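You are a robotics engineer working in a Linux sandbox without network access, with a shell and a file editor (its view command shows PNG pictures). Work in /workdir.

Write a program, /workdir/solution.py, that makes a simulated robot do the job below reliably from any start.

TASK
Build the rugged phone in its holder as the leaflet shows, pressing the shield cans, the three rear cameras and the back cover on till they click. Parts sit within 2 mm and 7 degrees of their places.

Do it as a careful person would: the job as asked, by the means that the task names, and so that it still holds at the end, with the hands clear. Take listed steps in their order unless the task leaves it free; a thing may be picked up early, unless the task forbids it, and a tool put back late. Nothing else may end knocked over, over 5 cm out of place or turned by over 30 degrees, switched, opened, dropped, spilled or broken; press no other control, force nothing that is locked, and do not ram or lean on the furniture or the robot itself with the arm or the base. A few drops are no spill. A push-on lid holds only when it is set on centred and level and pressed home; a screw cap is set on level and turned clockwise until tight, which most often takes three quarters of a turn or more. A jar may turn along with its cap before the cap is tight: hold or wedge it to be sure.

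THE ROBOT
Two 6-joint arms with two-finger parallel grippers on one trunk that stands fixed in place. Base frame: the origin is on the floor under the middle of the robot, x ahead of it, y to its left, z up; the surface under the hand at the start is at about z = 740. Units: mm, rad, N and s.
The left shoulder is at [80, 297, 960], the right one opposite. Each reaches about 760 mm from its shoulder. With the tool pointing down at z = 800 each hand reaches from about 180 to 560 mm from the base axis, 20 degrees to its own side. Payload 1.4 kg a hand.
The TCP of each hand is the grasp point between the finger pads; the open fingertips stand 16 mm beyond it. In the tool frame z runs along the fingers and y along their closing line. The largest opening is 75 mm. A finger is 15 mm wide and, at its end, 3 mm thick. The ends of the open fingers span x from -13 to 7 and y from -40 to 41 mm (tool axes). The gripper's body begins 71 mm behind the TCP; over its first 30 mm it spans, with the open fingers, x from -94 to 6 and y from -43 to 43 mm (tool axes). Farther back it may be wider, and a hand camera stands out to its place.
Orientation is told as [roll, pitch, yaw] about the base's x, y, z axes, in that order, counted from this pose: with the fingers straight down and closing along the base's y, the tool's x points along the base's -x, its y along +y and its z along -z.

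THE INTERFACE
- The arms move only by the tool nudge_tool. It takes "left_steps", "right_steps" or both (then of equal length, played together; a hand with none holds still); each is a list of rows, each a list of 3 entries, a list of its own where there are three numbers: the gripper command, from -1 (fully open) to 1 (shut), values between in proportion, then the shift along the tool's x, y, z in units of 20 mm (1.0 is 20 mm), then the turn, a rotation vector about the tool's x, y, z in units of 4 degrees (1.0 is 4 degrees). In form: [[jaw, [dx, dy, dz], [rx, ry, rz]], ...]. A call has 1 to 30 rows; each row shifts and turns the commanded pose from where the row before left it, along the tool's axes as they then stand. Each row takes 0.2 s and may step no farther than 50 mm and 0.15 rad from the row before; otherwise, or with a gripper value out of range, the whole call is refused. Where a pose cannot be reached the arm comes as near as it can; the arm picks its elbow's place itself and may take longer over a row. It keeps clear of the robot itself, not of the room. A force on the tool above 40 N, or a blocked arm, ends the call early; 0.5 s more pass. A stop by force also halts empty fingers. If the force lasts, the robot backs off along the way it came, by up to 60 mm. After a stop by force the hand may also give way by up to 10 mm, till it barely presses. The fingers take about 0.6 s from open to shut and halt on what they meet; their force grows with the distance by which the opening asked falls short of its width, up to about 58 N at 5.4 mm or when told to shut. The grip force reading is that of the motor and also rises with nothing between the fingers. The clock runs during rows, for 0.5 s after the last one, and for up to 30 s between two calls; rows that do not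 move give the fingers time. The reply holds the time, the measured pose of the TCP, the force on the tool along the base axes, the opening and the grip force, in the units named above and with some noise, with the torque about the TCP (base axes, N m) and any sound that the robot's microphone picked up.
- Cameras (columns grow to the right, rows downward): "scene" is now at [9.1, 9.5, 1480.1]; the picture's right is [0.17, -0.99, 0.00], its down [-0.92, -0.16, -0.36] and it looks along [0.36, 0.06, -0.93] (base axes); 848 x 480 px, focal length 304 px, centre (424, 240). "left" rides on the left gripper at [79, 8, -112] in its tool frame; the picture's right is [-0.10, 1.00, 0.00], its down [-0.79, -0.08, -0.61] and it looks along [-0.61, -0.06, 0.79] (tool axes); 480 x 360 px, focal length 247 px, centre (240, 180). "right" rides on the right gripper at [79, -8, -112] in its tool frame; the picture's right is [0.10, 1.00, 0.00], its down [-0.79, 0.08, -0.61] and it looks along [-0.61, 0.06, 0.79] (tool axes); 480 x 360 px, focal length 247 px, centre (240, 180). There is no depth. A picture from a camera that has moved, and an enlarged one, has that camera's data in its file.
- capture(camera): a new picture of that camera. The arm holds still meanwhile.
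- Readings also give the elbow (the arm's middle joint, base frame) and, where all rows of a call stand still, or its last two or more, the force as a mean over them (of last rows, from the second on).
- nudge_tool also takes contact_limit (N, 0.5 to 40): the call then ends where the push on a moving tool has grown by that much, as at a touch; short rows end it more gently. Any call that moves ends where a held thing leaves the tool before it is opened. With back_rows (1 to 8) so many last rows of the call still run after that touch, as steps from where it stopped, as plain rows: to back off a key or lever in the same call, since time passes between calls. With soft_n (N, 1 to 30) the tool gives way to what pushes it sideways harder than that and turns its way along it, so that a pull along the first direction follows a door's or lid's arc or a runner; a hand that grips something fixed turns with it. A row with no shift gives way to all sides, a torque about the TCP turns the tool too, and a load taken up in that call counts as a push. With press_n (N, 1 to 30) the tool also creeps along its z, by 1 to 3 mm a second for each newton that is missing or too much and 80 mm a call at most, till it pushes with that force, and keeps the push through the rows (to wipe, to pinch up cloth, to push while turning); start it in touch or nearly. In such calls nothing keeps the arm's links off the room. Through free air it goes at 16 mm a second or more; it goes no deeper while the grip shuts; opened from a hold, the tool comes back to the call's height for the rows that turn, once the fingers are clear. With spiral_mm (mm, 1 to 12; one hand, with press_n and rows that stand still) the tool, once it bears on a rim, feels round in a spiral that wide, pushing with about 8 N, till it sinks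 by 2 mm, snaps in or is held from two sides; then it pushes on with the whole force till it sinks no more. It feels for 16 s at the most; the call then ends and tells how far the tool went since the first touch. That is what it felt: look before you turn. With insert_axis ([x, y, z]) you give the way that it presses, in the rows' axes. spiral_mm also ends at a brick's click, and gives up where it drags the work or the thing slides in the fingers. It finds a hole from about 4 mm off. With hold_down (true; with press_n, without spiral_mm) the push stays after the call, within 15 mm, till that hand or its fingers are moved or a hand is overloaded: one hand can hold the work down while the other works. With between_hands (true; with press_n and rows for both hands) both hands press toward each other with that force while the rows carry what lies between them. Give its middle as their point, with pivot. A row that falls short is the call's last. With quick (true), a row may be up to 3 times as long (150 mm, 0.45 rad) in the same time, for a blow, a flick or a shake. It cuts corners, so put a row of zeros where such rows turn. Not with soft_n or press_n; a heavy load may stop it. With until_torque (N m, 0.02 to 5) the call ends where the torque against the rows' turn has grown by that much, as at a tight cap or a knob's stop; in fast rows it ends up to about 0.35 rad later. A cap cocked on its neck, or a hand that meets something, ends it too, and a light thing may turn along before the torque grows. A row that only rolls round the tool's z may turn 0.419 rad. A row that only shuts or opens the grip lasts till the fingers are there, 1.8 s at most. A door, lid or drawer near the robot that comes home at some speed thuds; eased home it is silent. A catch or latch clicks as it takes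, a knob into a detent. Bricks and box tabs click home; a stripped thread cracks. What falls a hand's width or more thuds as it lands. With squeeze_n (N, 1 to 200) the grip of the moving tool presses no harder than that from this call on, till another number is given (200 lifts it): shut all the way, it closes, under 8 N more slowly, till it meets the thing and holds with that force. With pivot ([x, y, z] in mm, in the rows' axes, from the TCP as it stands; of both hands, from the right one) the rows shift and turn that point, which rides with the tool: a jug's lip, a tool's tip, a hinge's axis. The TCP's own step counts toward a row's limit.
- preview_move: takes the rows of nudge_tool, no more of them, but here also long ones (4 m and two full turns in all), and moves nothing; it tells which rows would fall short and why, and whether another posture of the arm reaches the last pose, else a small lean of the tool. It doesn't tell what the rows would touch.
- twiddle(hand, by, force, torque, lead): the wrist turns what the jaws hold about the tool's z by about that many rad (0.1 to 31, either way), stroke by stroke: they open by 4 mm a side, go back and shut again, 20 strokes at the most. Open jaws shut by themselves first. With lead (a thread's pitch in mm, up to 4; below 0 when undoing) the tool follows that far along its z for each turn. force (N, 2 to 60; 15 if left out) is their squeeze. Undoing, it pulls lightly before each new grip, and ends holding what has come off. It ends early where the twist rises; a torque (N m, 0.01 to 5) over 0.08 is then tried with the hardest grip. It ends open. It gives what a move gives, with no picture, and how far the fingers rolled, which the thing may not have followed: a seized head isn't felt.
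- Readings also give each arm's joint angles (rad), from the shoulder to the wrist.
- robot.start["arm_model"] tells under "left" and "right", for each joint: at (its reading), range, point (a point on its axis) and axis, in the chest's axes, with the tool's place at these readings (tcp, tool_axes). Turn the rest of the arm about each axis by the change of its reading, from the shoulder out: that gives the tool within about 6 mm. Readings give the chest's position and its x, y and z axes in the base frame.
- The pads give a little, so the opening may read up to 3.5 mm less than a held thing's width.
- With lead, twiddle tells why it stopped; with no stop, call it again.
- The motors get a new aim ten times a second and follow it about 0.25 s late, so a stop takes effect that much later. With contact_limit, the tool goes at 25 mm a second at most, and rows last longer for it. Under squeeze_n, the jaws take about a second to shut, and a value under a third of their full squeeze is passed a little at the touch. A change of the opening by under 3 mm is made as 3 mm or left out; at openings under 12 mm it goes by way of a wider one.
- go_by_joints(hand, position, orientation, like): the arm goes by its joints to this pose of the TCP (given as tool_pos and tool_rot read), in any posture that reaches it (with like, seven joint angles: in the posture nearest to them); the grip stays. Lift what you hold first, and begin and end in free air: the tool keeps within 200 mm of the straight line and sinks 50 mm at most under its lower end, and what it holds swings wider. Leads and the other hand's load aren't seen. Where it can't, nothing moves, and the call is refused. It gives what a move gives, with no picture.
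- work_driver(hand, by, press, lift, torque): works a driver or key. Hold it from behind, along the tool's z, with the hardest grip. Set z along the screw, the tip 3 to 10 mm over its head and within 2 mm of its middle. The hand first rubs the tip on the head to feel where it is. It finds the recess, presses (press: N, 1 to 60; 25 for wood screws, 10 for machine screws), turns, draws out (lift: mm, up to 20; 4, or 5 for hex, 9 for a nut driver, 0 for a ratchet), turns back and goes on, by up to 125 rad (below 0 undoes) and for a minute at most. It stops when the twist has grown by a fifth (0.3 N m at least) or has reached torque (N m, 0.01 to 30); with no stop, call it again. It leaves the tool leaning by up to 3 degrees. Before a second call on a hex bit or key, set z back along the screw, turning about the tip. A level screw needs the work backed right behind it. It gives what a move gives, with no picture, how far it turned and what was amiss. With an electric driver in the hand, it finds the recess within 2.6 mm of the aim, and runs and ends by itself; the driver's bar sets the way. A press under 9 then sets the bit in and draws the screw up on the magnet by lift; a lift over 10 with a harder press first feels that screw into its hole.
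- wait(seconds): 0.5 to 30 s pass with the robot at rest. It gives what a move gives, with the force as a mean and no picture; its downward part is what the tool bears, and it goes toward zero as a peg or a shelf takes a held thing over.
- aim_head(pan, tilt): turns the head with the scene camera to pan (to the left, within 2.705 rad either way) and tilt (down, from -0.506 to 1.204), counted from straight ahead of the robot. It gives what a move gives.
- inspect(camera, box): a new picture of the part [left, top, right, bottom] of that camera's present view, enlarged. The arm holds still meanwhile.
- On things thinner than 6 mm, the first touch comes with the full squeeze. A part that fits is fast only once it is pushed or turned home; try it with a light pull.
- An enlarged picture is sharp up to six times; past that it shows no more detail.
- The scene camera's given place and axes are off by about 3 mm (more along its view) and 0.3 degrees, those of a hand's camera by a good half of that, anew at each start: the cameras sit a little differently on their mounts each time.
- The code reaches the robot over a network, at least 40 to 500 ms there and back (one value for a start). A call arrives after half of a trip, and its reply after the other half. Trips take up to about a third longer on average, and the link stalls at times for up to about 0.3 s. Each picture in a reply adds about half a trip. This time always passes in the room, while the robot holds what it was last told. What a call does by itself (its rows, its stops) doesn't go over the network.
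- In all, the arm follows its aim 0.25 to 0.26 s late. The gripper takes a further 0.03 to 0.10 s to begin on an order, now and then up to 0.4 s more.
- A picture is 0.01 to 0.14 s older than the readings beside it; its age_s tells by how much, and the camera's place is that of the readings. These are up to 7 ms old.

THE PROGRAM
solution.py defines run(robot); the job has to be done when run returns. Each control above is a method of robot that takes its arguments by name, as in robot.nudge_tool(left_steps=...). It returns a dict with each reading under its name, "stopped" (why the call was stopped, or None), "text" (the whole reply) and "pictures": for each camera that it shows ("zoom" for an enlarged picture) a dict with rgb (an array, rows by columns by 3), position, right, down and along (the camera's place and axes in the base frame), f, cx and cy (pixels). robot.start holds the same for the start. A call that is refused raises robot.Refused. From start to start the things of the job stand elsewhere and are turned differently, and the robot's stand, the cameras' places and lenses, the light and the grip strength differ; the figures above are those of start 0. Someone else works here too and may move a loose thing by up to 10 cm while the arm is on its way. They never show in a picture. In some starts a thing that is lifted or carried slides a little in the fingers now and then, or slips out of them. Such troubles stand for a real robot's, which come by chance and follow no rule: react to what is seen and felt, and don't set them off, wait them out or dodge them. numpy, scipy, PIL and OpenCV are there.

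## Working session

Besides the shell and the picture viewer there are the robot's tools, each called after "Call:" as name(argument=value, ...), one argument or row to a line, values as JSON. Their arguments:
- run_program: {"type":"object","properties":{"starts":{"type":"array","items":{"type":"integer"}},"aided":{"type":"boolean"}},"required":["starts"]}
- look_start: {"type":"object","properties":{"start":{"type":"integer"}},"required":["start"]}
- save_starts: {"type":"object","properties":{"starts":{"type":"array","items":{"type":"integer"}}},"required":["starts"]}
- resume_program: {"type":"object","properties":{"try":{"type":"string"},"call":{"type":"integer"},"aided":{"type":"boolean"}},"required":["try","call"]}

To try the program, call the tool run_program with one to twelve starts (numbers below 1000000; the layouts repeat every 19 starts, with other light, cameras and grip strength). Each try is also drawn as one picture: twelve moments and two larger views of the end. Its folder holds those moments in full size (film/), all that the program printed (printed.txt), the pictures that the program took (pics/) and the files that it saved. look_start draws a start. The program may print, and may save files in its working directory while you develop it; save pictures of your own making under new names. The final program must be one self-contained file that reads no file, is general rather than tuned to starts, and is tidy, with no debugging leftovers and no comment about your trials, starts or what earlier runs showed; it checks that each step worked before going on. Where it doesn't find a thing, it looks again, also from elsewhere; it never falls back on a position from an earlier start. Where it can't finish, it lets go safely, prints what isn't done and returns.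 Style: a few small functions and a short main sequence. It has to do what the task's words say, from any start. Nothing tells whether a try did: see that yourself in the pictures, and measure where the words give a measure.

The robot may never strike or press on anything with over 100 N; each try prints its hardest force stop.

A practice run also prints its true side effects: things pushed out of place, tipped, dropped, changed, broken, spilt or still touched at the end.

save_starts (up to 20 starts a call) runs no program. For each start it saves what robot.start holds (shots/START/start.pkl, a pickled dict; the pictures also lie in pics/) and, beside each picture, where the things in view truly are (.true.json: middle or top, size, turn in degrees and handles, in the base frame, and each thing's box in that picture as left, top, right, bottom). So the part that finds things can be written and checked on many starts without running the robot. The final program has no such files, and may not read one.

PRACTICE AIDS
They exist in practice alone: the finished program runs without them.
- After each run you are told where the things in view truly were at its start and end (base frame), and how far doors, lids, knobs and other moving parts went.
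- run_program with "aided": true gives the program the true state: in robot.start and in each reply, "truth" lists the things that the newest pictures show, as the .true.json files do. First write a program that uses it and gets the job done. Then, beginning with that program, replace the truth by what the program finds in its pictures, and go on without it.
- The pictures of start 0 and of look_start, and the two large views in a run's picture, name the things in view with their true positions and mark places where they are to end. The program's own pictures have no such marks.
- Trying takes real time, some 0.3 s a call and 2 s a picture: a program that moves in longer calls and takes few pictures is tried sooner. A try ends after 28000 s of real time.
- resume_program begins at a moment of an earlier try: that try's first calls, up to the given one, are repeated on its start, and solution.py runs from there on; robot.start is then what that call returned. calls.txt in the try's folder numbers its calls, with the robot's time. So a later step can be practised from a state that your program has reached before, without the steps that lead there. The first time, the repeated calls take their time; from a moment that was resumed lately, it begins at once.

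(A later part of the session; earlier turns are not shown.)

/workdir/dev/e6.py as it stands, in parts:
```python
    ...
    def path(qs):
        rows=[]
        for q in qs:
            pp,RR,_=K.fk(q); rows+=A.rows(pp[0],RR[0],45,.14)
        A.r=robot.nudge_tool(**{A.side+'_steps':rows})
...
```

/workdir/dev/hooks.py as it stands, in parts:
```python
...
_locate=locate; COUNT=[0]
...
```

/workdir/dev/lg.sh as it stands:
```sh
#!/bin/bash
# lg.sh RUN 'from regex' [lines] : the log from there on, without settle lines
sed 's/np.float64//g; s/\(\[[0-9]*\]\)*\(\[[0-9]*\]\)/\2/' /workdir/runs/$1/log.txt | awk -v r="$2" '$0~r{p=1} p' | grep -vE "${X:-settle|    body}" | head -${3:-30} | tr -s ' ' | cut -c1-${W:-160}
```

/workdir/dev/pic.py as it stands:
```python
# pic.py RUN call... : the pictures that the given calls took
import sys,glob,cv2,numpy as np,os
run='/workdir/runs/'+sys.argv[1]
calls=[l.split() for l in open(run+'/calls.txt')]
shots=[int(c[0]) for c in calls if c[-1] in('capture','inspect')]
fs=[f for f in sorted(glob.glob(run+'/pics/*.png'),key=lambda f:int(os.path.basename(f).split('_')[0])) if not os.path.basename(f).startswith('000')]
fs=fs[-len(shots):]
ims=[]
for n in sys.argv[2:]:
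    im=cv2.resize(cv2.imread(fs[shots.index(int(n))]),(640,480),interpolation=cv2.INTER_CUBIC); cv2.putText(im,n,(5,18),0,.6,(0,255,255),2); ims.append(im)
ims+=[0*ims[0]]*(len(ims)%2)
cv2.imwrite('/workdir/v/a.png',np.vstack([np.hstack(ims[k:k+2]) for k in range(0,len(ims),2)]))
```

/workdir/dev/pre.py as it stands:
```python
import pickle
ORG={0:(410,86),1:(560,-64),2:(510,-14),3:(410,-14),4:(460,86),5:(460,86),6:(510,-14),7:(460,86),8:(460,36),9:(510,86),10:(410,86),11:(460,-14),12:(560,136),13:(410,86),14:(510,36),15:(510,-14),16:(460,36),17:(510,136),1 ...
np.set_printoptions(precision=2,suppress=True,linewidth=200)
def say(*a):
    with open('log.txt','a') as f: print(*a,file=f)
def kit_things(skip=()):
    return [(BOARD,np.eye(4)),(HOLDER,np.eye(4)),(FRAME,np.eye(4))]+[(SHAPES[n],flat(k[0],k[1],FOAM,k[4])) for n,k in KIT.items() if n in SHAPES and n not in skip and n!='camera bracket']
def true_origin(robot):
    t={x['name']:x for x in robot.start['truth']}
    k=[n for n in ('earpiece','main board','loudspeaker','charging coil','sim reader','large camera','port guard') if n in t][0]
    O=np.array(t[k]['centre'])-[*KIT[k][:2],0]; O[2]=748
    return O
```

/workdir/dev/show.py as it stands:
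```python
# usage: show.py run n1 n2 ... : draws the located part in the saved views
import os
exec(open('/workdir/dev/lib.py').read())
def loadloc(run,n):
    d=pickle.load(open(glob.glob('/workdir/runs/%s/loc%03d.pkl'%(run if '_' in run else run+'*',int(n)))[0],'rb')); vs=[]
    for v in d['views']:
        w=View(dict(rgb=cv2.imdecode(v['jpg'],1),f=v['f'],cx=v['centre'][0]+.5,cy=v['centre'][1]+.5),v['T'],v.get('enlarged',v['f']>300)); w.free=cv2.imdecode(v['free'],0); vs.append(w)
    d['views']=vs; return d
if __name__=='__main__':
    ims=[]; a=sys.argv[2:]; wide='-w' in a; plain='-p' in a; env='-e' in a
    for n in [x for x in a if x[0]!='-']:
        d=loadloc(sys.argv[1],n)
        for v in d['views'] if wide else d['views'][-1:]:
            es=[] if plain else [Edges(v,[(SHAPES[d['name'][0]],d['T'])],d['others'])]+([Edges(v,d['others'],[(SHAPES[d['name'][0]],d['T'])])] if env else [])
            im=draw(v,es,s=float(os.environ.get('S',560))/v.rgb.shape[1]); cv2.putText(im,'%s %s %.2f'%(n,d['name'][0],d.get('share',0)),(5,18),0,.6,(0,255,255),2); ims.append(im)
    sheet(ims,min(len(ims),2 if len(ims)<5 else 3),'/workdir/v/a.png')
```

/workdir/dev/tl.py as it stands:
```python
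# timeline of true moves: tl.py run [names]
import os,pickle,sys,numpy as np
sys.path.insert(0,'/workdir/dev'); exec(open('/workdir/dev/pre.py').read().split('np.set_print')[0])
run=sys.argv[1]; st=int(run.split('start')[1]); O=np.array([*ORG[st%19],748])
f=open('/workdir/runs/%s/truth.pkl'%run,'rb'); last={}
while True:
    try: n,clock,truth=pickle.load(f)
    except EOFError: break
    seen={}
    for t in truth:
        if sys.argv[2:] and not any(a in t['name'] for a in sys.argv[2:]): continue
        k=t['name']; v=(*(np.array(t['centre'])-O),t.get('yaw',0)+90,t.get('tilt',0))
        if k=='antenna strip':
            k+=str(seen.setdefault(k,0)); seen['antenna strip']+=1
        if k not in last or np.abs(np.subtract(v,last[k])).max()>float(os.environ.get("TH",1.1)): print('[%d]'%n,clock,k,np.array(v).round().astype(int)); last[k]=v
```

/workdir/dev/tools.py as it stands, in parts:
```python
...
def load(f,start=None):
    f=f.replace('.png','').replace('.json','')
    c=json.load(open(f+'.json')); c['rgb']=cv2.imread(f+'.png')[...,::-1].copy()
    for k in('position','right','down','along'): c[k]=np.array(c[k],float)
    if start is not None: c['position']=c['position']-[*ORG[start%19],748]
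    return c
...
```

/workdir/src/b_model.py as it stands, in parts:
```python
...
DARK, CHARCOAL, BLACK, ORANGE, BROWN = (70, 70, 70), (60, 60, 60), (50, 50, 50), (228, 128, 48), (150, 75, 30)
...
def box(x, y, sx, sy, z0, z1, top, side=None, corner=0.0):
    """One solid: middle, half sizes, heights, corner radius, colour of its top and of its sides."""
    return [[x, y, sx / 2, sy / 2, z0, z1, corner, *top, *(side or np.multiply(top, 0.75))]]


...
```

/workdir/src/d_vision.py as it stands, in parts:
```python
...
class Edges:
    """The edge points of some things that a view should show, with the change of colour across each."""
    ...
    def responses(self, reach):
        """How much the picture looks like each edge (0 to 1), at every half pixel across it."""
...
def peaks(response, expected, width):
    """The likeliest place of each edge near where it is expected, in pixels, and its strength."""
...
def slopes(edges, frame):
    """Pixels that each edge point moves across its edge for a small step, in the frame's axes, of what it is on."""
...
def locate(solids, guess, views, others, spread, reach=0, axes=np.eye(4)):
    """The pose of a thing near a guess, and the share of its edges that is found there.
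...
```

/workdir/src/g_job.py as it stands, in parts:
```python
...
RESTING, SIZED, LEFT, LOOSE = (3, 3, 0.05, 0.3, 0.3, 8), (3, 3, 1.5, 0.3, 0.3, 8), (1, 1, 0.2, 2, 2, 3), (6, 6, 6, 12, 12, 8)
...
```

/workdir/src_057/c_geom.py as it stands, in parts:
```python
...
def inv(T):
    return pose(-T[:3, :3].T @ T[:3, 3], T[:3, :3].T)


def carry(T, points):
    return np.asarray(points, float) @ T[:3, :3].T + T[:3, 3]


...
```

```bash
cd /workdir && dev/lg.sh 059_start76 'DONE charging' 22; echo; dev/lg.sh 059_start86 'DONE battery' 75 | cut -c1-150
```

```text
DONE charging coil 1168
back cover right 90 5 cost 5.51 [(22.0), 12] ('via', array([-120., 0., 0.]), (0.0)) clock 1143.4
[82] see [0.9 0.87] 0.77 [ 2.69 0.75 -0. ] [-0. 0.1 -0. ]
[83] see [0.92 0.89] 0.87 [ 0.05 -0.23 0. ] [-0.1 0.1 0. ]
[84] see [0.91 0.88] 0.88 [ 0.24 -0.13 0. ] [-0.1 0.1 -0. ]
 gripped 24.1 of 25.5 in hand [-0.83 -0.15 0.46] [ 0.3 0.06 -0.02]
 down 0 rim 0.0 2.3 [0.78 0.79] [ 1.46 0.27 -0.75] [0.2 0.1 0. ] F [2.5 2.7 1.4] width 24.1
 released [0. 0. 0.] [ 0.11 -0.2 -0.1 ] -0.3
[85] see [0.78 0.63] 0.74 [ 0.59 -1.11 -0.13] [-1. -0.6 0.3]
 left [ 2.05 -0.85 -0.13] [-1. -0.6 0.3]
AGAIN back cover [-117.95 2.15 -15.53] [-1. -0.6 0.3]
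back cover left 0 0 cost 3.74 [(5.0), (5.0)] clock 1297.8
[86] see [0.71 0.73] 0.91 [-0.45 0.65 -0.01] [ 0.4 0.4 -0.5]
[87] see [0.84 0.9 ] 0.9 [-0.17 -0.05 -0.01] [0.2 0.3 0.1]
 gripped 68.2 of 70.0 in hand [-0.27 0.13 0.07] [ 0.51 0.24 -0.22]
 down 0 rim 12.2 2.3 [0.96 0.98] [-0.17 0.31 1.48] [-0.7 0.1 0. ] F [-3.1 1.8 -0.2] width 71.2
 released [0. 0. 0.] [ 0.31 0.09 -0. ] 0.0
[88] see [0.97 0.97] 0.91 [ 0.05 2.48 -0.14] [-0.9 1. -0.1]
 left [-0.12 2.79 1.06] [-0.9 1. -0. ]
FAILED back cover the back cover lies amiss [('left', 75.0), ('right', 37.2)] False
[93] examined back cover [0.94 0.2 0.56 0.23] [-0. -0.19 16.13] 0.1 lean 1.1 evidence 0.57 ground [15.4 27.56]
AGAIN back cover [-0. 2.81 0.73] [-0.8 0.7 0.1]

DONE battery 1031
charging coil left 270 0 cost 1.88 [(8.0), (8.0)] clock 729.8
[75] see [0.91 0.91] 0.68 [ 0.88 -0.48 0.29] [0.6 0.2 0. ]
[76] see [0.89 0.89] 0.69 [-0.03 0.24 0.21] [0.1 0.1 0. ]
 gripped 40.7 of 41.6 in hand [-1.19 0.34 0.16] [-0.03 0.15 -0.09]
 down 0 rim 3.0 1.7 [0.63 0.55] [ 1.05 -1.34 4.33] [-0.3 -0.6 0. ] F [ 0. -0.7 2.4] width 40.7
 down 1 rim 3.0 1.7 [0.66 0.57] [0.65 0.35 2.04] [-0.6 -0. 0.2] F [-1. 0.9 0.9] width 40.7
 down 2 rim 3.0 1.7 [0.65 0.56] [ 0.4 -1.68 4.23] [-0.2 -0.4 0. ] F [-0.4 0.1 2. ] width 40.7
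 down 3 rim 3.0 1.7 [0.67 0.57] [ 0.69 -1.28 4.33] [-0.1 -0.5 -0. ] F [-0.6 0.2 3.1] width 40.7
 down 4 rim 3.0 1.7 [0.65 0.6 ] [0.11 0.26 2.03] [-0.3 0.1 0.1] F [-2.4 1.1 1.5] width 40.7
 down 5 rim 3.0 1.7 [0.62 0.57] [0.49 0.3 1.98] [-0. 0.1 -0.1] F [-1.9 1.4 2.4] width 40.7
FAILED charging coil the charging coil does not seat [('left', 40.7), ('right', 66.1)] True
 laying aside charging coil 3.8010877292439194 [-160. 240. 0.]
 down 0 rim 0.0 1.7 [0.74 0.76] [ 0.16 -0.13 0.54] [ 0.1 -0. -0. ] F [-1.2 -1.1 0.9] width 40.7
 released [0. 0. 0.] [ 0.09 -0.02 0. ] 0.2
[81] examined charging coil [0.7 0.39 0.7 0.39] [-159.33 239.74 -1.13] 14.7 lean 0.4 evidence 0.54 ground [0. 0.]
[82] level 0.6 [-159.5 240.17 -0.03] 14.6
AGAIN charging coil [-159.5 250.17 -22.43] [ 0.4 0.2 14.6]
charging coil left 60 0 cost 2.07 [(8.0), (8.0)] clock 1240.7
[83] see [0.81 0.81] 0.81 [-0.33 -0.41 -0.03] [-0.3 -0.4 0.3]
[84] see [0.84 0.84] 0.79 [0.13 0.15 0.09] [ 0. -0.3 -0.1]
 gripped 40.5 of 41.6 in hand [0.19 0.69 0.03] [-0.31 -0.43 -0.33]
 down 0 rim 3.0 1.7 [0.79 0.7 ] [ 0.11 -0.26 1.89] [-0.3 -0.1 -0.2] F [-1.6 0.2 1.2] width 40.3
 down 1 rim 3.0 1.7 [0.78 0.7 ] [ 0.45 -0.05 1.93] [-0.5 0.1 -0.3] F [0. 0. 1.6] width 40.3
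 down 2 rim 3.0 1.7 [0.79 0.68] [ 0.42 -0.07 1.91] [-0.3 0.1 -0.3] F [-1.1 0.6 1.9] width 40.3
FAILED charging coil the charging coil does not seat [('left', 40.3), ('right', 66.1)] True
 laying aside charging coil 3.538000571102228 [-160. 280. 0.]
 down 0 rim 0.0 1.7 [0.92 0.9 ] [0.12 0.33 0.69] [0.1 0.1 0.1] F [-1.1 -0.5 1.8] width 40.5
 released [0. 0. 0.] [-0.03 -0.01 -0.1 ] -0.2
[89] examined charging coil [0.81 0.36 0.81 0.36] [-159.22 279.08 -0.08] -118.7 lean 0.4 evidence 0.54 ground [0. 0.]
[90] level 0.82 [-159.22 279.1 -0.04] -118.7
AGAIN charging coil [-159.22 289.1 -22.44] [ -0.1 0.3 -118.7]
charging coil left 30 0 cost 2.35 [(8.0), (8.0)] clock 1354.0
[91] see [0.72 0.73] 0.76 [-0.35 -0.38 0.57] [ 0.1 0.1 -0.2]
[92] see [0.87 0.87] 0.77 [ 0.12 -0.08 -0.11] [0.1 0. 0. ]
 gripped 40.5 of 41.6 in hand [ 0.46 -0.22 -0.79] [ 0.07 -0.13 -0.02]
 down 0 rim 3.0 1.7 [0.79 0.67] [0.65 0.28 1.48] [-0.7 -0. -0. ] F [-1.5 1.4 1. ] width 40.5
 released [0. 0. 0.] [ 0.11 0.36 -0.2 ] -0.2
[93] see [0.79 0.66] 0.73 [0.51 0.1 0.22] [-0.6 -0.1 -0.2]
 left [1.15 0.38 0.22] [-0.6 -0.1 -0.2]
DONE charging coil 1421
back cover left 0 -5 cost 4.77 [(5.0), (5.0)] clock 1412.0
[94] see [0.89 0.91] 0.94 [-0.13 1.26 -0.02] [0. 0.2 0. ]
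[95] see [0.8 0.81] 0.93 [ 0.03 0.21 -0.02] [0. 0.1 0.1]
 gripped 68.5 of 70.0 in hand [-1.1 0.57 0.02] [0.06 0.26 0.02]
 down 0 rim 12.1 2.3 [0.88 0.9 ] [-0.8 -0.56 0.74] [-0.4 0.3 0.2] F [ 2.2 -0.8 -0.4] width 71.3
 released [0. 0. 0.] [ 0.09 -0.13 -0.4 ] 0.0
[96] see [0.89 0.9 ] 0.9 [ 1.07 1.1 -0.29] [0.2 0.9 0.3]
 left [0.26 0.54 0.91] [0.2 0.9 0.5]
 on [ 0.45 -0.6 1.1 ] 
 press left 15 False [-0.8 1.1 1.2]
 on [ 0.55 -0.29 0.76] 
 press left 22 False [ 0.3 -0.4 1.6]
 on [0.69 0.15 1.04] 
 press left 29 False [ 2.2 -1.3 1. ]
 on [-0.19 0.38 1.22] 
 press left 36 False [-0.5 -1.3 0.2]
AGAIN back cover [0.26 0.54 0.91] [0.2 0.9 0.5]
back cover left 0 5 cost 3.22 [(5.0), (5.0)] clock 1526.0
[97] see [0.95 0.95] 0.96 [-0.08 -0.62 -0.01] [-0.1 -0. -0.3]
[98] see [0.97 0.98] 0.99 [-0.01 0.07 -0.01] [ 0.1 -0.1 0. ]
 gripped 71.3 of 70.0 in hand [-0.17 0.2 -0.64] [ 0.05 -0.13 -0.07]
FAILED back cover the fingers missed the back cover [('left', 71.3), ('right', 66.1)] True
 released [0. 0. 0.] [ 0.68 -0.47 0.18] 0.0
[103] examined back cover [0.9 0.02 0.87 0.47] [20.96 4.07 -9.19] -5.4 lean 9.1 evidence 0.69 ground [11.55 27.48]
 not found: this is not the back cover
NO BEARINGS 0.3861003861003861
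 not found: the hand camera finds no bearings
[104] search back cover [ 0 -90 0] 0.638 [12.31 10.77 0. ] 0
[109] examined back cover [1. 0.16 1. 0.51] [ 28.81 0.28 -18.22] -5.9 lean 9.9 evidence 0.62 ground [11.55 27.51]
 not found: this is not the back cover
[110] search back cover [ 0 90 0] 0.785 [10.77 -4.62 0. ] 0
[115] examined back cover [0.93 0.16 0.61 0.27] [ 0.24 -2.5 16.18] 0.3 lean 0.6 evidence 0.67 ground [15.4 27.48]
 on [-0.13 0.45 1.57] 
 press left 15 False [-1.3 0.8 1.9]
```

```bash
cd /workdir && for r in runs/05[569]_*; do echo -n "$(basename $r): "; sed 's/np.float64//g; s/\(\[[0-9]*\]\)*\(\[[0-9]*\]\)//' $r/log.txt | awk '/^back cover.*cost/{p=1} p' | grep -E "gripped.* 70|down.*rim 1[0-9]|left \[|press" | sed -E 's/.*gripped ([0-9.]*).*/g\1/; s/.*down ([0-9]*).*\] \[([^]]*)\] \[.*F.*(snapped)? width (.*)/d[\2] w\4/; s/.*left \[([^]]*)\].*/L[\1]/; s/.*press [a-z]* ([0-9]*) (.).*/p\1\2/' | tr -s ' ' | head -12 | tr '\n' ' ' | cut -c1-230; echo; done
```

```text
055_start33: g67.9 d[-0.09 -0.49 1.44] w71.1 L[-0.02 0.44 0.93] p15F p22T 

055_start40: g67.5 d[0.76 1.62 3.05] w71.1 d[-0.4 -0.99 2.19] w71.1 L[ 0.25 -0.31 0.89] p15F p22T 

055_start48: g67.8 d[-0.21 -0.23 1. ] w71.2 L[-0.46 0.66 0.95] p15F p22F p29T 

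055_start50: L[-0.44 -0.01 -0.08] g67.3 d[ 0.47 -0.32 2.9 ] w71.0 d[-0.39 -0.24 1.68] w71.0 L[-0.22 0.08 1.02] p15F p22T 

055_start51: g68.1 d[-0.31 -0.55 1.87] w71.3 L[-0.45 0.43 0.9 ] p15F p22F p29T 

055_start57: L[ 0.78 -0.36 -0.17] g68.3 d[-0.14 -0.41 0.91] w71.3 L[-0.24 0.6 0.85] p15F p22F p29T 

055_start58: 
055_start60: g67.9 d[ 0.55 -0.45 1.26] w71.0 L[1.02 0.12 0.88] p15F p22T 

056_start61: g67.6 d[-0.21 -1.03 1.23] w71.2 L[-0.31 -0.21 1.03] p15F p22T 

056_start62: g67.8 d[ 0.22 -0.62 0.67] w71.1 L[0.19 0.18 0.92] p15F p22F p29T 

056_start63: g67.3 d[ 0.52 -0.54 1.2 ] w71.1 L[-0.1 0.08 0.94] p15F p22F p29T 

056_start64: L[-1.86 0.36 -0.23] g67.5 d[ 0.01 -0.89 1.49] w71.1 L[-0.1 -0.27 0.93] p15F p22F p29T 

056_start65: L[-0.14 0.16 -0.12] g67.7 d[ 0.03 -0.1 1.16] w71.1 L[-0.4 0.73 1.04] p15F p22T 

056_start66: g67.7 d[-0.17 -0.35 1.27] w71.1 L[-0.32 0.32 1.1 ] p15F p22T 

056_start68: L[1.1 0.26 0.04] g67.8 d[ 0.29 -0.52 1.69] w71.1 L[-0.19 0.26 1.05] p15F p22T 

056_start72: g67.3 d[-0.1 -0.77 1.36] w71.0 L[ 0.27 -0.06 0.87] p15F p22F p29T 

056_start73: g68.2 d[ 0.13 -0.55 1.13] w71.0 L[0.29 0.25 0.98] p15F p22F p29T 

056_start74: 
056_start75: g68.0 d[-0.08 -0.67 1.76] w71.1 L[0.18 0.11 0.96] p15F p22T 

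056_start77: g67.3 d[ 0.98 -0.98 0.97] w70.9 L[ 0.39 -0.61 0.86] p15F p22T 

059_start76: L[ 2.05 -0.85 -0.13] g68.2 d[-0.17 0.31 1.48] w71.2 L[-0.12 2.79 1.06] g71.2 g71.2 g71.2 g71.2 g71.2 g71.2 g71.2 g71.2 

059_start78: g67.9 d[-0.68 -1.28 0.91] w71.0 L[-0.18 -0.3 0.95] p15T 

059_start79: g67.8 d[-0.04 -1.05 1.16] w71.0 L[ 0.58 -0.24 0.84] p15F p22T 

059_start80: g68.0 d[-0.82 -0.38 1.09] w71.0 L[-0.47 0.12 0.99] p15F p22F p29T 

059_start81: g68.2 d[-0.19 -0.44 0.8 ] w71.3 L[-0.21 0.46 0.96] p15T 

059_start82: 
059_start83: L[-0.8 0.29 -0.12] g68.0 d[-0.07 -0.69 2.1 ] w71.1 L[-0.37 -0.02 0.98] p15F p22T 

059_start84: L[ 0.42 0.67 -0.11] g67.6 d[-0.38 -0.34 1.91] w71.0 L[-0.51 0.21 1.03] p15F p22T 

059_start85: 
059_start86: g68.5 d[-0.8 -0.56 0.74] w71.3 L[0.26 0.54 0.91] p15F p22F p29F p36F g71.3 p15F p22F p29F p36F 

059_start88: L[-1.49 -0.12 -0.16] g67.5 d[ 0.41 -0.32 1.05] w71.0 L[0.08 0.51 0.89] p15F p22T 

059_start96: g67.0 d[-0.35 -0.41 1.3 ] w71.1 L[-0.13 -0.14 0.97] p15F p22F p29T 
```

```bash
cd /workdir && awk '$2>1320 && $2<1400' runs/059_start76/calls.txt | tr '\n' ';' | cut -c1-1500; X=zzz dev/lg.sh 059_start76 'back cover left 0 0' 16; TH=0.9 python3 dev/tl.py 059_start76 cover | head
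```

```text
809 1322.6 s nudge_tool;810 1324.8 s nudge_tool;811 1325.8 s go_by_joints;812 1326.0 s preview_move;813 1329.7 s nudge_tool;814 1329.9 s capture;815 1330.5 s inspect;816 1334.2 s nudge_tool;817 1337.5 s nudge_tool;818 1340.9 s nudge_tool;819 1344.0 s nudge_tool;820 1348.4 s nudge_tool;821 1348.7 s capture;822 1349.3 s inspect;823 1351.2 s nudge_tool;824 1353.3 s nudge_tool;825 1353.6 s capture;826 1354.3 s inspect;827 1355.2 s preview_move;828 1355.7 s preview_move;829 1357.8 s nudge_tool;830 1358.8 s go_by_joints;831 1359.1 s preview_move;832 1365.9 s nudge_tool;833 1367.3 s nudge_tool;834 1368.2 s go_by_joints;835 1368.5 s preview_move;836 1374.7 s nudge_tool;837 1374.9 s capture;838 1375.4 s inspect;839 1379.0 s nudge_tool;840 1379.3 s capture;841 1379.8 s inspect;842 1381.5 s nudge_tool;843 1383.8 s nudge_tool;844 1384.7 s go_by_joints;845 1385.0 s preview_move;846 1389.5 s nudge_tool;847 1389.8 s capture;848 1390.5 s inspect;849 1394.2 s nudge_tool;850 1398.6 s nudge_tool;851 1398.9 s capture;852 1399.6 s inspect;
back cover left 0 0 cost 3.74 [(5.0), (5.0)] clock 1297.8
[86] see [0.71 0.73] 0.91 [-0.45 0.65 -0.01] [ 0.4 0.4 -0.5]
 settle 0 [ 0.5 -1.38 12.93]
 settle 1 [ 0.03 0.35 -0.19]
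[87] see [0.84 0.9 ] 0.9 [-0.17 -0.05 -0.01] [0.2 0.3 0.1]
 settle 0 [-0.18 0.4 -0.27]
 gripped 68.2 of 70.0 in hand [-0.27 0.13 0.07] [ 0.51 0.24 -0.22]
 settle 0 [-0.1 -0.54 6.36]
 settle 1 [0.43 0.1 0.57]
 down 0 rim 12.2 2.3 [0.96 0.98] [-0.17 0.31 1.48] [-0.7 0.1 0. ] F [-3.1 1.8 -0.2] width 71.2
 released [0. 0. 0.] [ 0.31 0.09 -0. ] 0.0
[88] see [0.97 0.97] 0.91 [ 0.05 2.48 -0.14] [-0.9 1. -0.1]
 left [-0.12 2.79 1.06] [-0.9 1. -0. ]
FAILED back cover the back cover lies amiss [('left', 75.0), ('right', 37.2)] False
[93] examined back cover [0.94 0.2 0.56 0.23] [-0. -0.19 16.13] 0.1 lean 1.1 evidence 0.57 ground [15.4 27.56]
AGAIN back cover [-0. 2.81 0.73] [-0.8 0.7 0.1]
```

```bash
cd /workdir && ls runs/059_start76/pics | sort -n | awk -F_ '$1>800 && $1<830' | tr '\n' ' '; python3 - <<'EOF'
import cv2,glob,numpy as np
ims=[]
for n in (807,814,821,825):
    f=glob.glob('/workdir/runs/059_start76/pics/%d_*.png'%n)
    if f:
        im=cv2.resize(cv2.imread(f[0]),(720,540),interpolation=cv2.INTER_CUBIC); cv2.putText(im,str(n),(5,18),0,.6,(0,255,255),2); ims.append(im)
ims+=[0*ims[0]]*(len(ims)%2)
cv2.imwrite('/workdir/v/a.png',np.vstack([np.hstack(ims[k:k+2]) for k in range(0,len(ims),2)]))
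EOF
```

```text
Traceback (most recent call last):
  File "<stdin>", line 7, in <module>
IndexError: list index out of range
```

```bash
cd /workdir && awk '$1>800 && $1<810' runs/059_start76/calls.txt | tr '\n' ';'; ls runs/059_start76/pics | wc -l; ls runs/059_start76/pics | sort -n | tail -3; grep -cE "capture|inspect" runs/059_start76/calls.txt
```

```text
801 1308.2 s inspect;802 1311.8 s nudge_tool;803 1315.0 s nudge_tool;804 1315.2 s capture;805 1315.7 s inspect;806 1319.2 s nudge_tool;807 1319.5 s capture;808 1319.9 s inspect;809 1322.6 s nudge_tool;676
1079_left.png
1080_zoom.json
1080_zoom.png
335
```

```bash
cd /workdir && python3 dev/pic.py 059_start76 807 814 821 825
```

```text
(no output)
```

View /workdir/v/a.png

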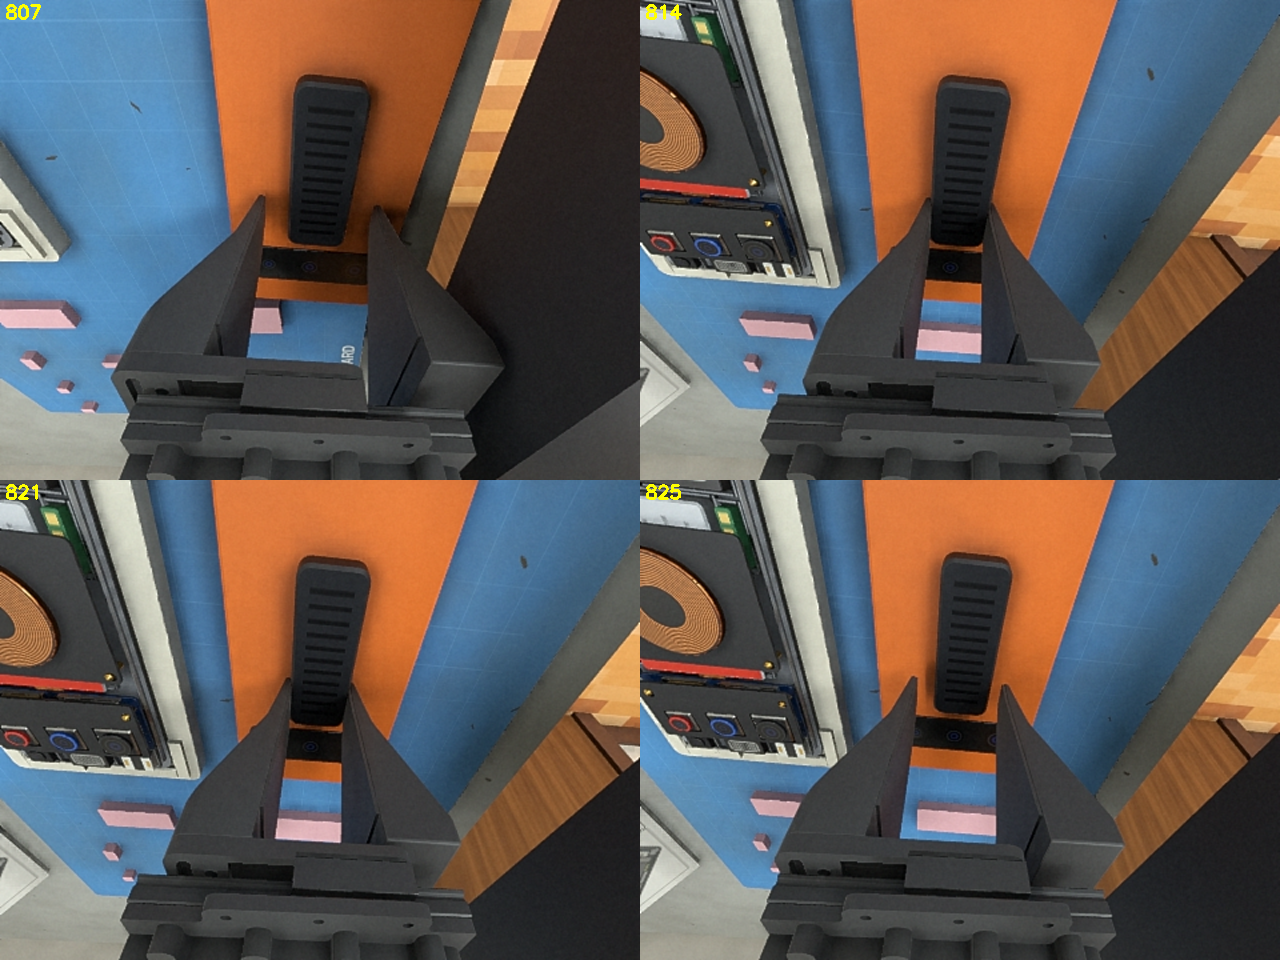

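```bash
cd /workdir && awk '$1>839 && $1<866' runs/059_start76/calls.txt | awk '{printf "%s:%s ",$1,substr($4,1,4)}'; python3 dev/pic.py 059_start76 840 847 851 855
```

```text
840:capt 841:insp 842:nudg 843:nudg 844:go_b 845:prev 846:nudg 847:capt 848:insp 849:nudg 850:nudg 851:capt 852:insp 853:nudg 854:nudg 855:capt 856:insp 857:go_b 858:nudg 859:capt 860:insp 861:go_b 862:nudg 863:capt 864:insp 865:go_b 
```

View /workdir/v/a.png

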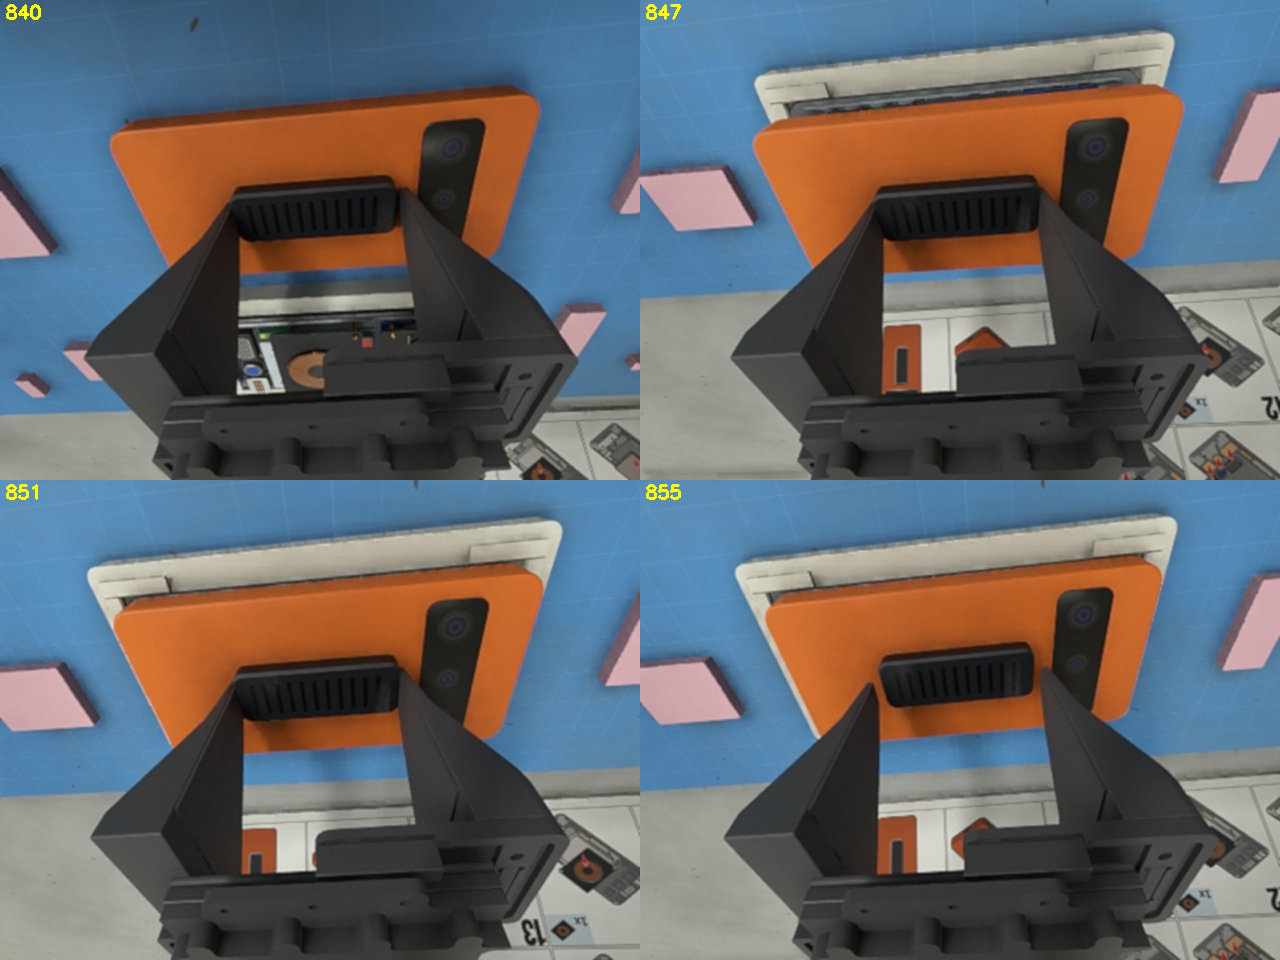

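```bash
cd /workdir && python3 - <<'EOF'
import json,glob
f=sorted(glob.glob('shots/0/pics/*scene*.true.json'))[0]
d=json.load(open(f)); d=d if isinstance(d,list) else d.get('things',d)
for t in d:
    if 'cover' in t['name']: print(t)
EOF
S=900 python3 dev/show.py 059_start76 87 88 -w
```

```text
(no output)
```

View /workdir/v/a.png

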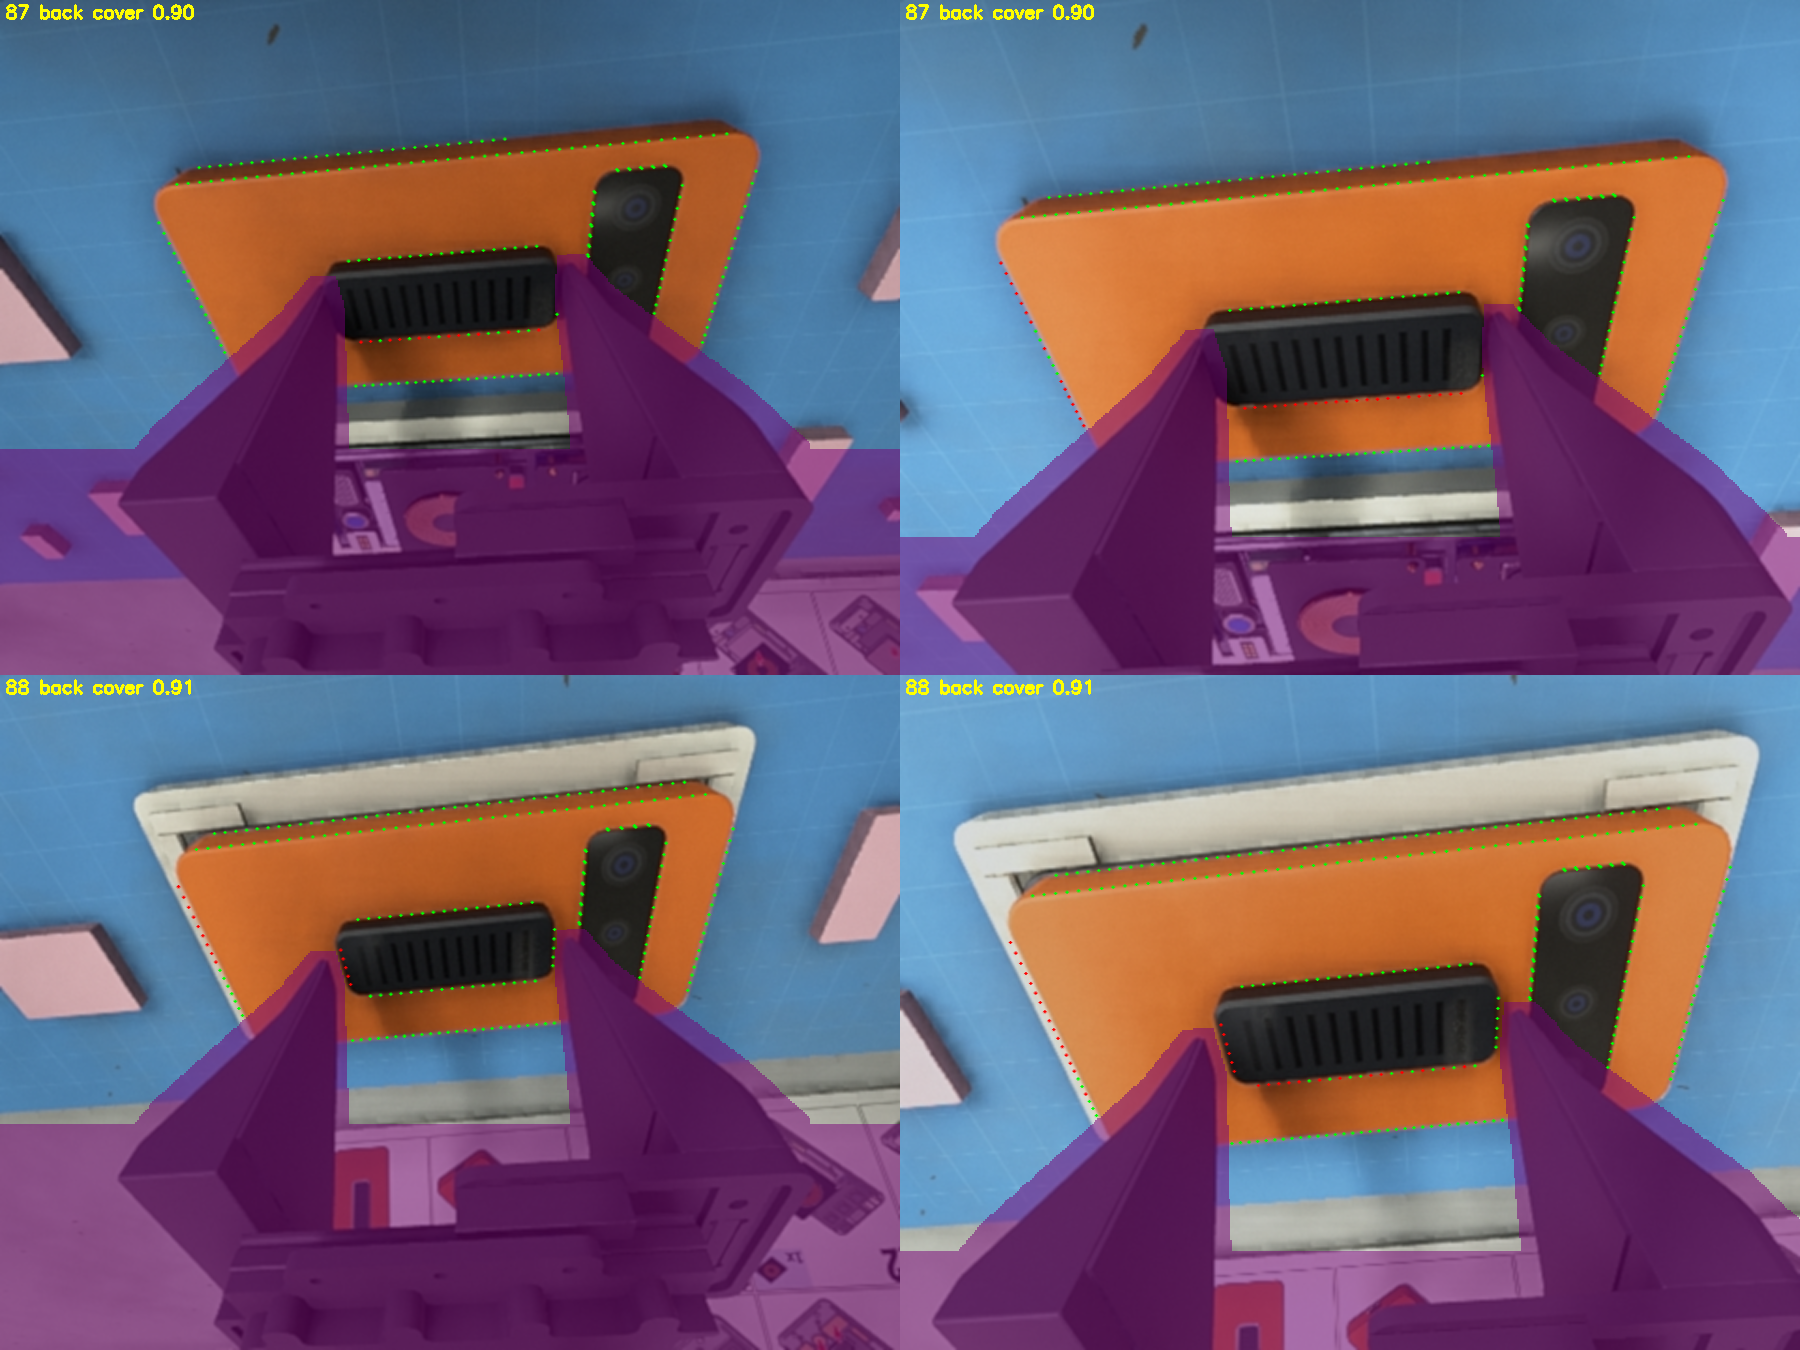

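```bash
cd /workdir && cat dev/lib.py | head -20; cat > dev/t63.py <<'EOF'
# refits the cover's dimensions to saved views
exec(open('/workdir/dev/show.py').read().split("if __name__")[0])
data=[]
for r in sorted(glob.glob('/workdir/runs/05[69]_*')):
    fs=sorted(glob.glob(r+'/loc*.pkl')); got=0
    for f in fs[::-1][:14]:
        d=pickle.load(open(f,'rb'))
        if d['name']==['back cover'] and d.get('share',0)>.7 and len(d['views'])==2 and 'T' in d and got<2:
            data.append(loadloc(os.path.basename(r),f[-7:-4])); got+=1
    for f in fs[:8]:
        d=pickle.load(open(f,'rb'))
        if d['name']==['back cover'] and d.get('share',0)>.7 and len(d['views'])==4 and d['spread']==RESTING: data.append(loadloc(os.path.basename(r),f[-7:-4]))
print(len(data))
def shape(p):
    W,L,H,iy,iw,il,ih,hy,hw,hl,hh=p
    return box(0,3,W,L,0,H,(225,115,60),(160,70,30),9)+box(0,iy,iw,il,H,ih,BLACK,corner=4)+box(0,hy,hw,hl,H,hh,BLACK,corner=4)
p=np.array([82,172,14.5,57.2,68.4,24,15.6,0,25.5,70,23.5])
for it in range(4):
    A=np.eye(len(p))*.3; b=np.zeros(len(p)); sh=[]
    for d in data:
        T,s=_locate(shape(p),d['T'],d['views'],d['others'],(3,3,.3,.5,.5,3)) if '_locate' in globals() else locate(shape(p),d['T'],d['views'],d['others'],(3,3,.3,.5,.5,3)); d['T']=T; sh.append(s)
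        Js=[];rs=[];ws=[]
        for v in d['views']:
            e=Edges(v,[(shape(p),T)],d['others'])
            if len(e.points)<8: continue
            f,st=peaks(e.responses(5),np.zeros(len(e.points)),3.)
            loc=carry(inv(T),e.points); S=np.array(shape(p)); J=np.zeros((len(loc),len(p)))
            g=slopes(e,T)
            for i,(x,y,z) in enumerate(loc):
                # which solid and side
                best=None
                for k,s_ in enumerate(S):
                    for ax in (0,1):
                        dd=abs(abs((x,y)[ax]-s_[ax])-s_[2+ax])
                        if dd<1e-3 and abs((x,y)[1-ax]-s_[1-ax])<=s_[3-ax] and min(abs(z-s_[4]),abs(z-s_[5]))<1e-3: best=k,ax,np.sign((x,y)[ax]-s_[ax]),abs(z-s_[5])<1e-3
                if best is None: continue
                k,ax,sg,top=best
                J[i,[[0,1],[4,5],[8,9]][k][ax]]+=g[i,ax]*sg/2
                if k: J[i,[0,3,7][k]]+=g[i,1]
                if top: J[i,[2,6,10][k]]+=g[i,2]
                elif k: J[i,2]+=g[i,2]
            Js.append(np.c_[J,g]); rs.append(f); ws.append(st**2/(1+(f/2.5)**2))
        J=np.vstack(Js); r=np.concatenate(rs); w=np.concatenate(ws); H=J.T@(J*w[:,None]); gr=J.T@(w*r); n=len(p)
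        H[n:,n:]+=np.diag(1/np.r_[5,5,.1,np.radians([.2,.2,5])]**2)*3
        K=H[:n,n:]@np.linalg.inv(H[n:,n:]); A+=H[:n,:n]-K@H[n:,:n]; b+=gr[:n]-K@gr[n:]
    p=p+np.linalg.solve(A,b); print(np.mean(sh).round(3),p.round(2))
EOF
python3 dev/t63.py
```

```text
import glob,json,pickle,os,sys,time
for f in sorted(glob.glob('/workdir/src/[a-x]_*.py')): exec(compile(open(f).read(),f,'exec'))
np.set_printoptions(precision=2,suppress=True,linewidth=160)
ORG={0:(410,86),1:(560,-64),2:(510,-14),3:(410,-14),4:(460,86),5:(460,86),6:(510,-14),7:(460,86),8:(460,36),9:(510,86),10:(410,86),11:(460,-14),12:(560,136),13:(410,86),14:(510,36),15:(510,-14),16:(460,36),17:(510,136),18:(510,86)}
def loadpic(f):
    f=f.replace('.png','').replace('.json','')
    c=json.load(open(f+'.json')); c['rgb']=cv2.imread(f+'.png')[...,::-1].copy(); return c
def loadview(f,start):
    c=loadpic(f); v=View(c,pose(-np.array([*ORG[start%19],748.]))@camera_pose(c)); v.name=f; return v
def kit_things(skip=()):
    return [(BOARD,np.eye(4)),(HOLDER,np.eye(4)),(FRAME,np.eye(4))]+[(SHAPES[n],flat(k[0],k[1],FOAM,k[4])) for n,k in KIT.items() if n in SHAPES and n not in skip and n!='camera bracket']
def draw(view,edges,s=2,reach=3):
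    im=cv2.resize(view.rgb.astype(np.uint8)[...,::-1],None,fx=s,fy=s,interpolation=cv2.INTER_CUBIC)
    m=cv2.resize(view.free,im.shape[1::-1],interpolation=cv2.INTER_NEAREST)==0
    im[m]=im[m]//2+np.array([60,0,60],np.uint8)
    for e in edges:
        if not len(e.points): continue
        f,st=peaks(e.responses(reach),np.zeros(len(e.points)),1.0)
        for p,ok in zip(view.pixels(e.points),(st>.35)&(abs(f)<1.2)):
            cv2.circle(im,tuple(np.rint(((p+.5)*s-.5)*16).astype(int)),16,(0,255,0) if ok else (0,0,255),-1,cv2.LINE_AA,4)
53
0.96 [ 81.81 171.48  14.75  57.26  67.96  23.98  15.4   -0.83  25.27  71.46  23.26]
0.973 [ 81.72 171.35  14.83  57.26  67.87  23.97  15.41  -0.88  25.23  71.53  23.33]
0.972 [ 81.68 171.32  14.86  57.26  67.83  23.97  15.42  -0.88  25.21  71.51  23.37]
0.972 [ 81.66 171.3   14.88  57.25  67.81  23.97  15.44  -0.88  25.2   71.51  23.39]
```

```bash
cd /workdir && for w in "72" "70" "54" "50" "46" "35" "25.5"; do echo -n "$w: "; cat runs/05[4-9]_*/log.txt | sed 's/\(\[[0-9]*\]\)*\(\[[0-9]*\]\)//' | grep -A4 -E "gripped [0-9.]* of $w(.0)? " | grep -E "gripped|down 0" | sed -E 's/.*gripped ([0-9.]*).*/g\1/; s/.*width (.*)/>\1/' | tr -d '\n' | sed 's/g/ /g' | cut -c1-330; echo; done
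```

```text
72:  71.5 71.5 71.6>71.6 71.0 63.6 71.0 71.0>71.0 71.0 71.0 71.0>71.0 71.1 71.5>71.4

70:  67.9 67.5 67.8>71.2 69.1>69.1 67.3 68.1>71.3 68.3>71.3 67.9>71.0 67.6>71.2 67.8>71.1 67.3 67.5>71.1 67.7>71.1 67.7>71.1 67.8>71.1 67.3 68.2 68.0>71.1 67.3 68.0>71.1 67.7 67.3 67.6 67.5>71.0 68.2>71.2 71.2 71.2 71.2 71.2 71.2 71.2 71.2 71.2 67.9>71.0 67.8>71.0 68.0 68.2>71.3 68.0>71.1 67.6>71.0 68.5>71.3 71.3 71.3 71.3 69.0 67.5

54:  53.0>53.0 53.1 53.0>53.0 53.1>53.1 53.1 53.0 53.0>53.0 53.0 53.1>53.1 52.9 53.1 53.2>53.2 53.0 52.9>52.9 53.1 53.1>53.1 52.9 53.1>53.1 53.0>53.0 53.1 53.0 53.0 53.1>53.1 53.0>53.0 53.0>53.0 52.8 53.3 52.9 53.0 53.1>53.1 52.9 53.3>53.3 53.3>53.3 53.3>53.3 53.0 53.0 53.0 53.0>53.0 52.9>52.9 53.0>53.0 53.2>53.0 52.9 53.0>53.0 52.9

50:  49.4>49.4 49.4 49.5 49.5>49.5 49.3>49.3 49.5>49.5 49.5 49.2 0.0 49.3 49.3 49.3 0.0 49.3>49.3 49.3 49.3 49.3>49.3 49.4>49.4 49.4>49.4 49.4>49.4

46:  45.2>45.2 45.5>45.5 45.4>45.4 45.3>45.3 45.4>45.4 45.4 45.1>45.1 45.4>45.4 45.3>45.3 45.3 45.4>45.4 45.3>45.3 45.3>45.3 45.3>45.3 45.5 45.5>45.5 45.4 45.3 45.6 45.3 45.6>45.6 44.9 45.3>45.3 45.3>45.3 45.4 45.4 45.2>45.2 45.4>45.4 45.4 45.5 45.3 45.5 45.2 45.2 44.8>44.8 45.4 45.4 45.0 45.5 45.3 45.3 45.2 45.5 45.2 44.9 45.4 45.5

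35:  34.1>34.1 34.1>34.1 34.1 34.0>34.0 34.0>34.0 34.0>34.0 34.0>34.0 34.0 34.0>34.0 34.0>34.0 34.0 34.0>34.0 34.0>34.0 34.0>34.0 33.8 34.0 34.0>34.0 34.0>34.0 34.0>34.0 34.0>34.0 34.0 33.9>33.9 33.9 33.9 34.0>34.0 33.8>33.8 34.1 33.8>33.8 34.1 34.0>34.0 34.0>34.0 34.0>34.0 34.0>34.0 34.0>34.0 34.0 33.9>33.9 34.0>34.0 34.0 33.9>33.9

25.5:  24.2 24.1 24.2>25.1 24.2>24.2 24.2>25.1 24.1>24.1 24.1 24.1 24.1>25.2 24.2>25.0 24.2>25.1 24.2>25.1 25.1>25.1 25.1 24.2>24.2 24.2 24.3>24.3 24.1>24.1 24.3>24.3 24.2 24.2 24.2 24.1 24.1>24.1 24.1 24.2>24.2
```

```bash
cd /workdir && dev/lg.sh 059_start86 'DONE near' 12; TH=0.6 python3 dev/tl.py 059_start86 battery coil | tail -12; for r in runs/05[69]_*; do sed 's/\(\[[0-9]*\]\)*\(\[[0-9]*\]\)//' $r/log.txt | awk '/^charging coil.*cost/{p=1} /DONE charging/{p=0} p' | grep -E "down.*rim [1-9]" | tail -1 | sed -E 's/.*\] \[([^]]*)\] \[.*F.*/\1/' | awk '{printf "%s ",$3}'; done; S=800 python3 dev/show.py 059_start86 74 93 -e
```

```text
DONE near antenna strip 984
battery right 90 10 cost 0.3 [(21.0), (12.0)] clock 1046.7
[71] see [0.77 0.77] 0.86 [0.11 0.75 0.04] [-0.1 0. 0.1]
[72] see [0.84 0.84] 0.87 [-0.26 0.85 -0.89] [0.7 0.1 0. ]
[73] see [0.84 0.83] 0.83 [-0.23 -0.13 -0.08] [ 0.1 0. -0. ]
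 gripped 53.1 of 54 in hand [ 0.03 0.57 -0.23] [-0.1 0.2 0.12]
 down 0 rim 9.3 1.7 [0.77 0.66] [-0.51 -1.26 0.67] [-0.1 0.2 0.1] F [4.3 5.4 1.5] width 53.1
 released [0. 0. 0.] [-0. -0.2 -0.2] 0.1
[74] see [0.79 0.69] 0.77 [-0.11 -0.19 0.08] [-1.4 0. -0.5]
 left [-0.62 -1.46 0.08] [-1.4 0. -0.4]
DONE battery 1031
charging coil left 270 0 cost 1.88 [(8.0), (8.0)] clock 729.8
[84] None charging coil [  1 -10  27   0   2]
[84] None charging coil [  1 -10  27   1   2]
[84] None charging coil [-160  277    9  241    1]
[84] None charging coil [-159  279    3  241    0]
[84] None charging coil [-159  279    2  241    0]
[92] None charging coil [  2 -10  36   0   1]
[92] None flat battery [  0 -11  20   0   2]
[92] None charging coil [  1 -11  27   0   1]
[92] None flat battery [  0 -11  21   0   2]
[92] None charging coil [  1 -10  27   0   2]
[95] None flat battery [  0 -10  21   0   2]
[128] None flat battery [  0 -10  20   0   2]
0.24 0.36 0.59 0.89 0.74 0.57 0.64 0.94 -0.03 -0.59 0.29 0.47 0.33 0.24 0.91 0.5 0.31 0.18 1.48 0.11 0.31 
```

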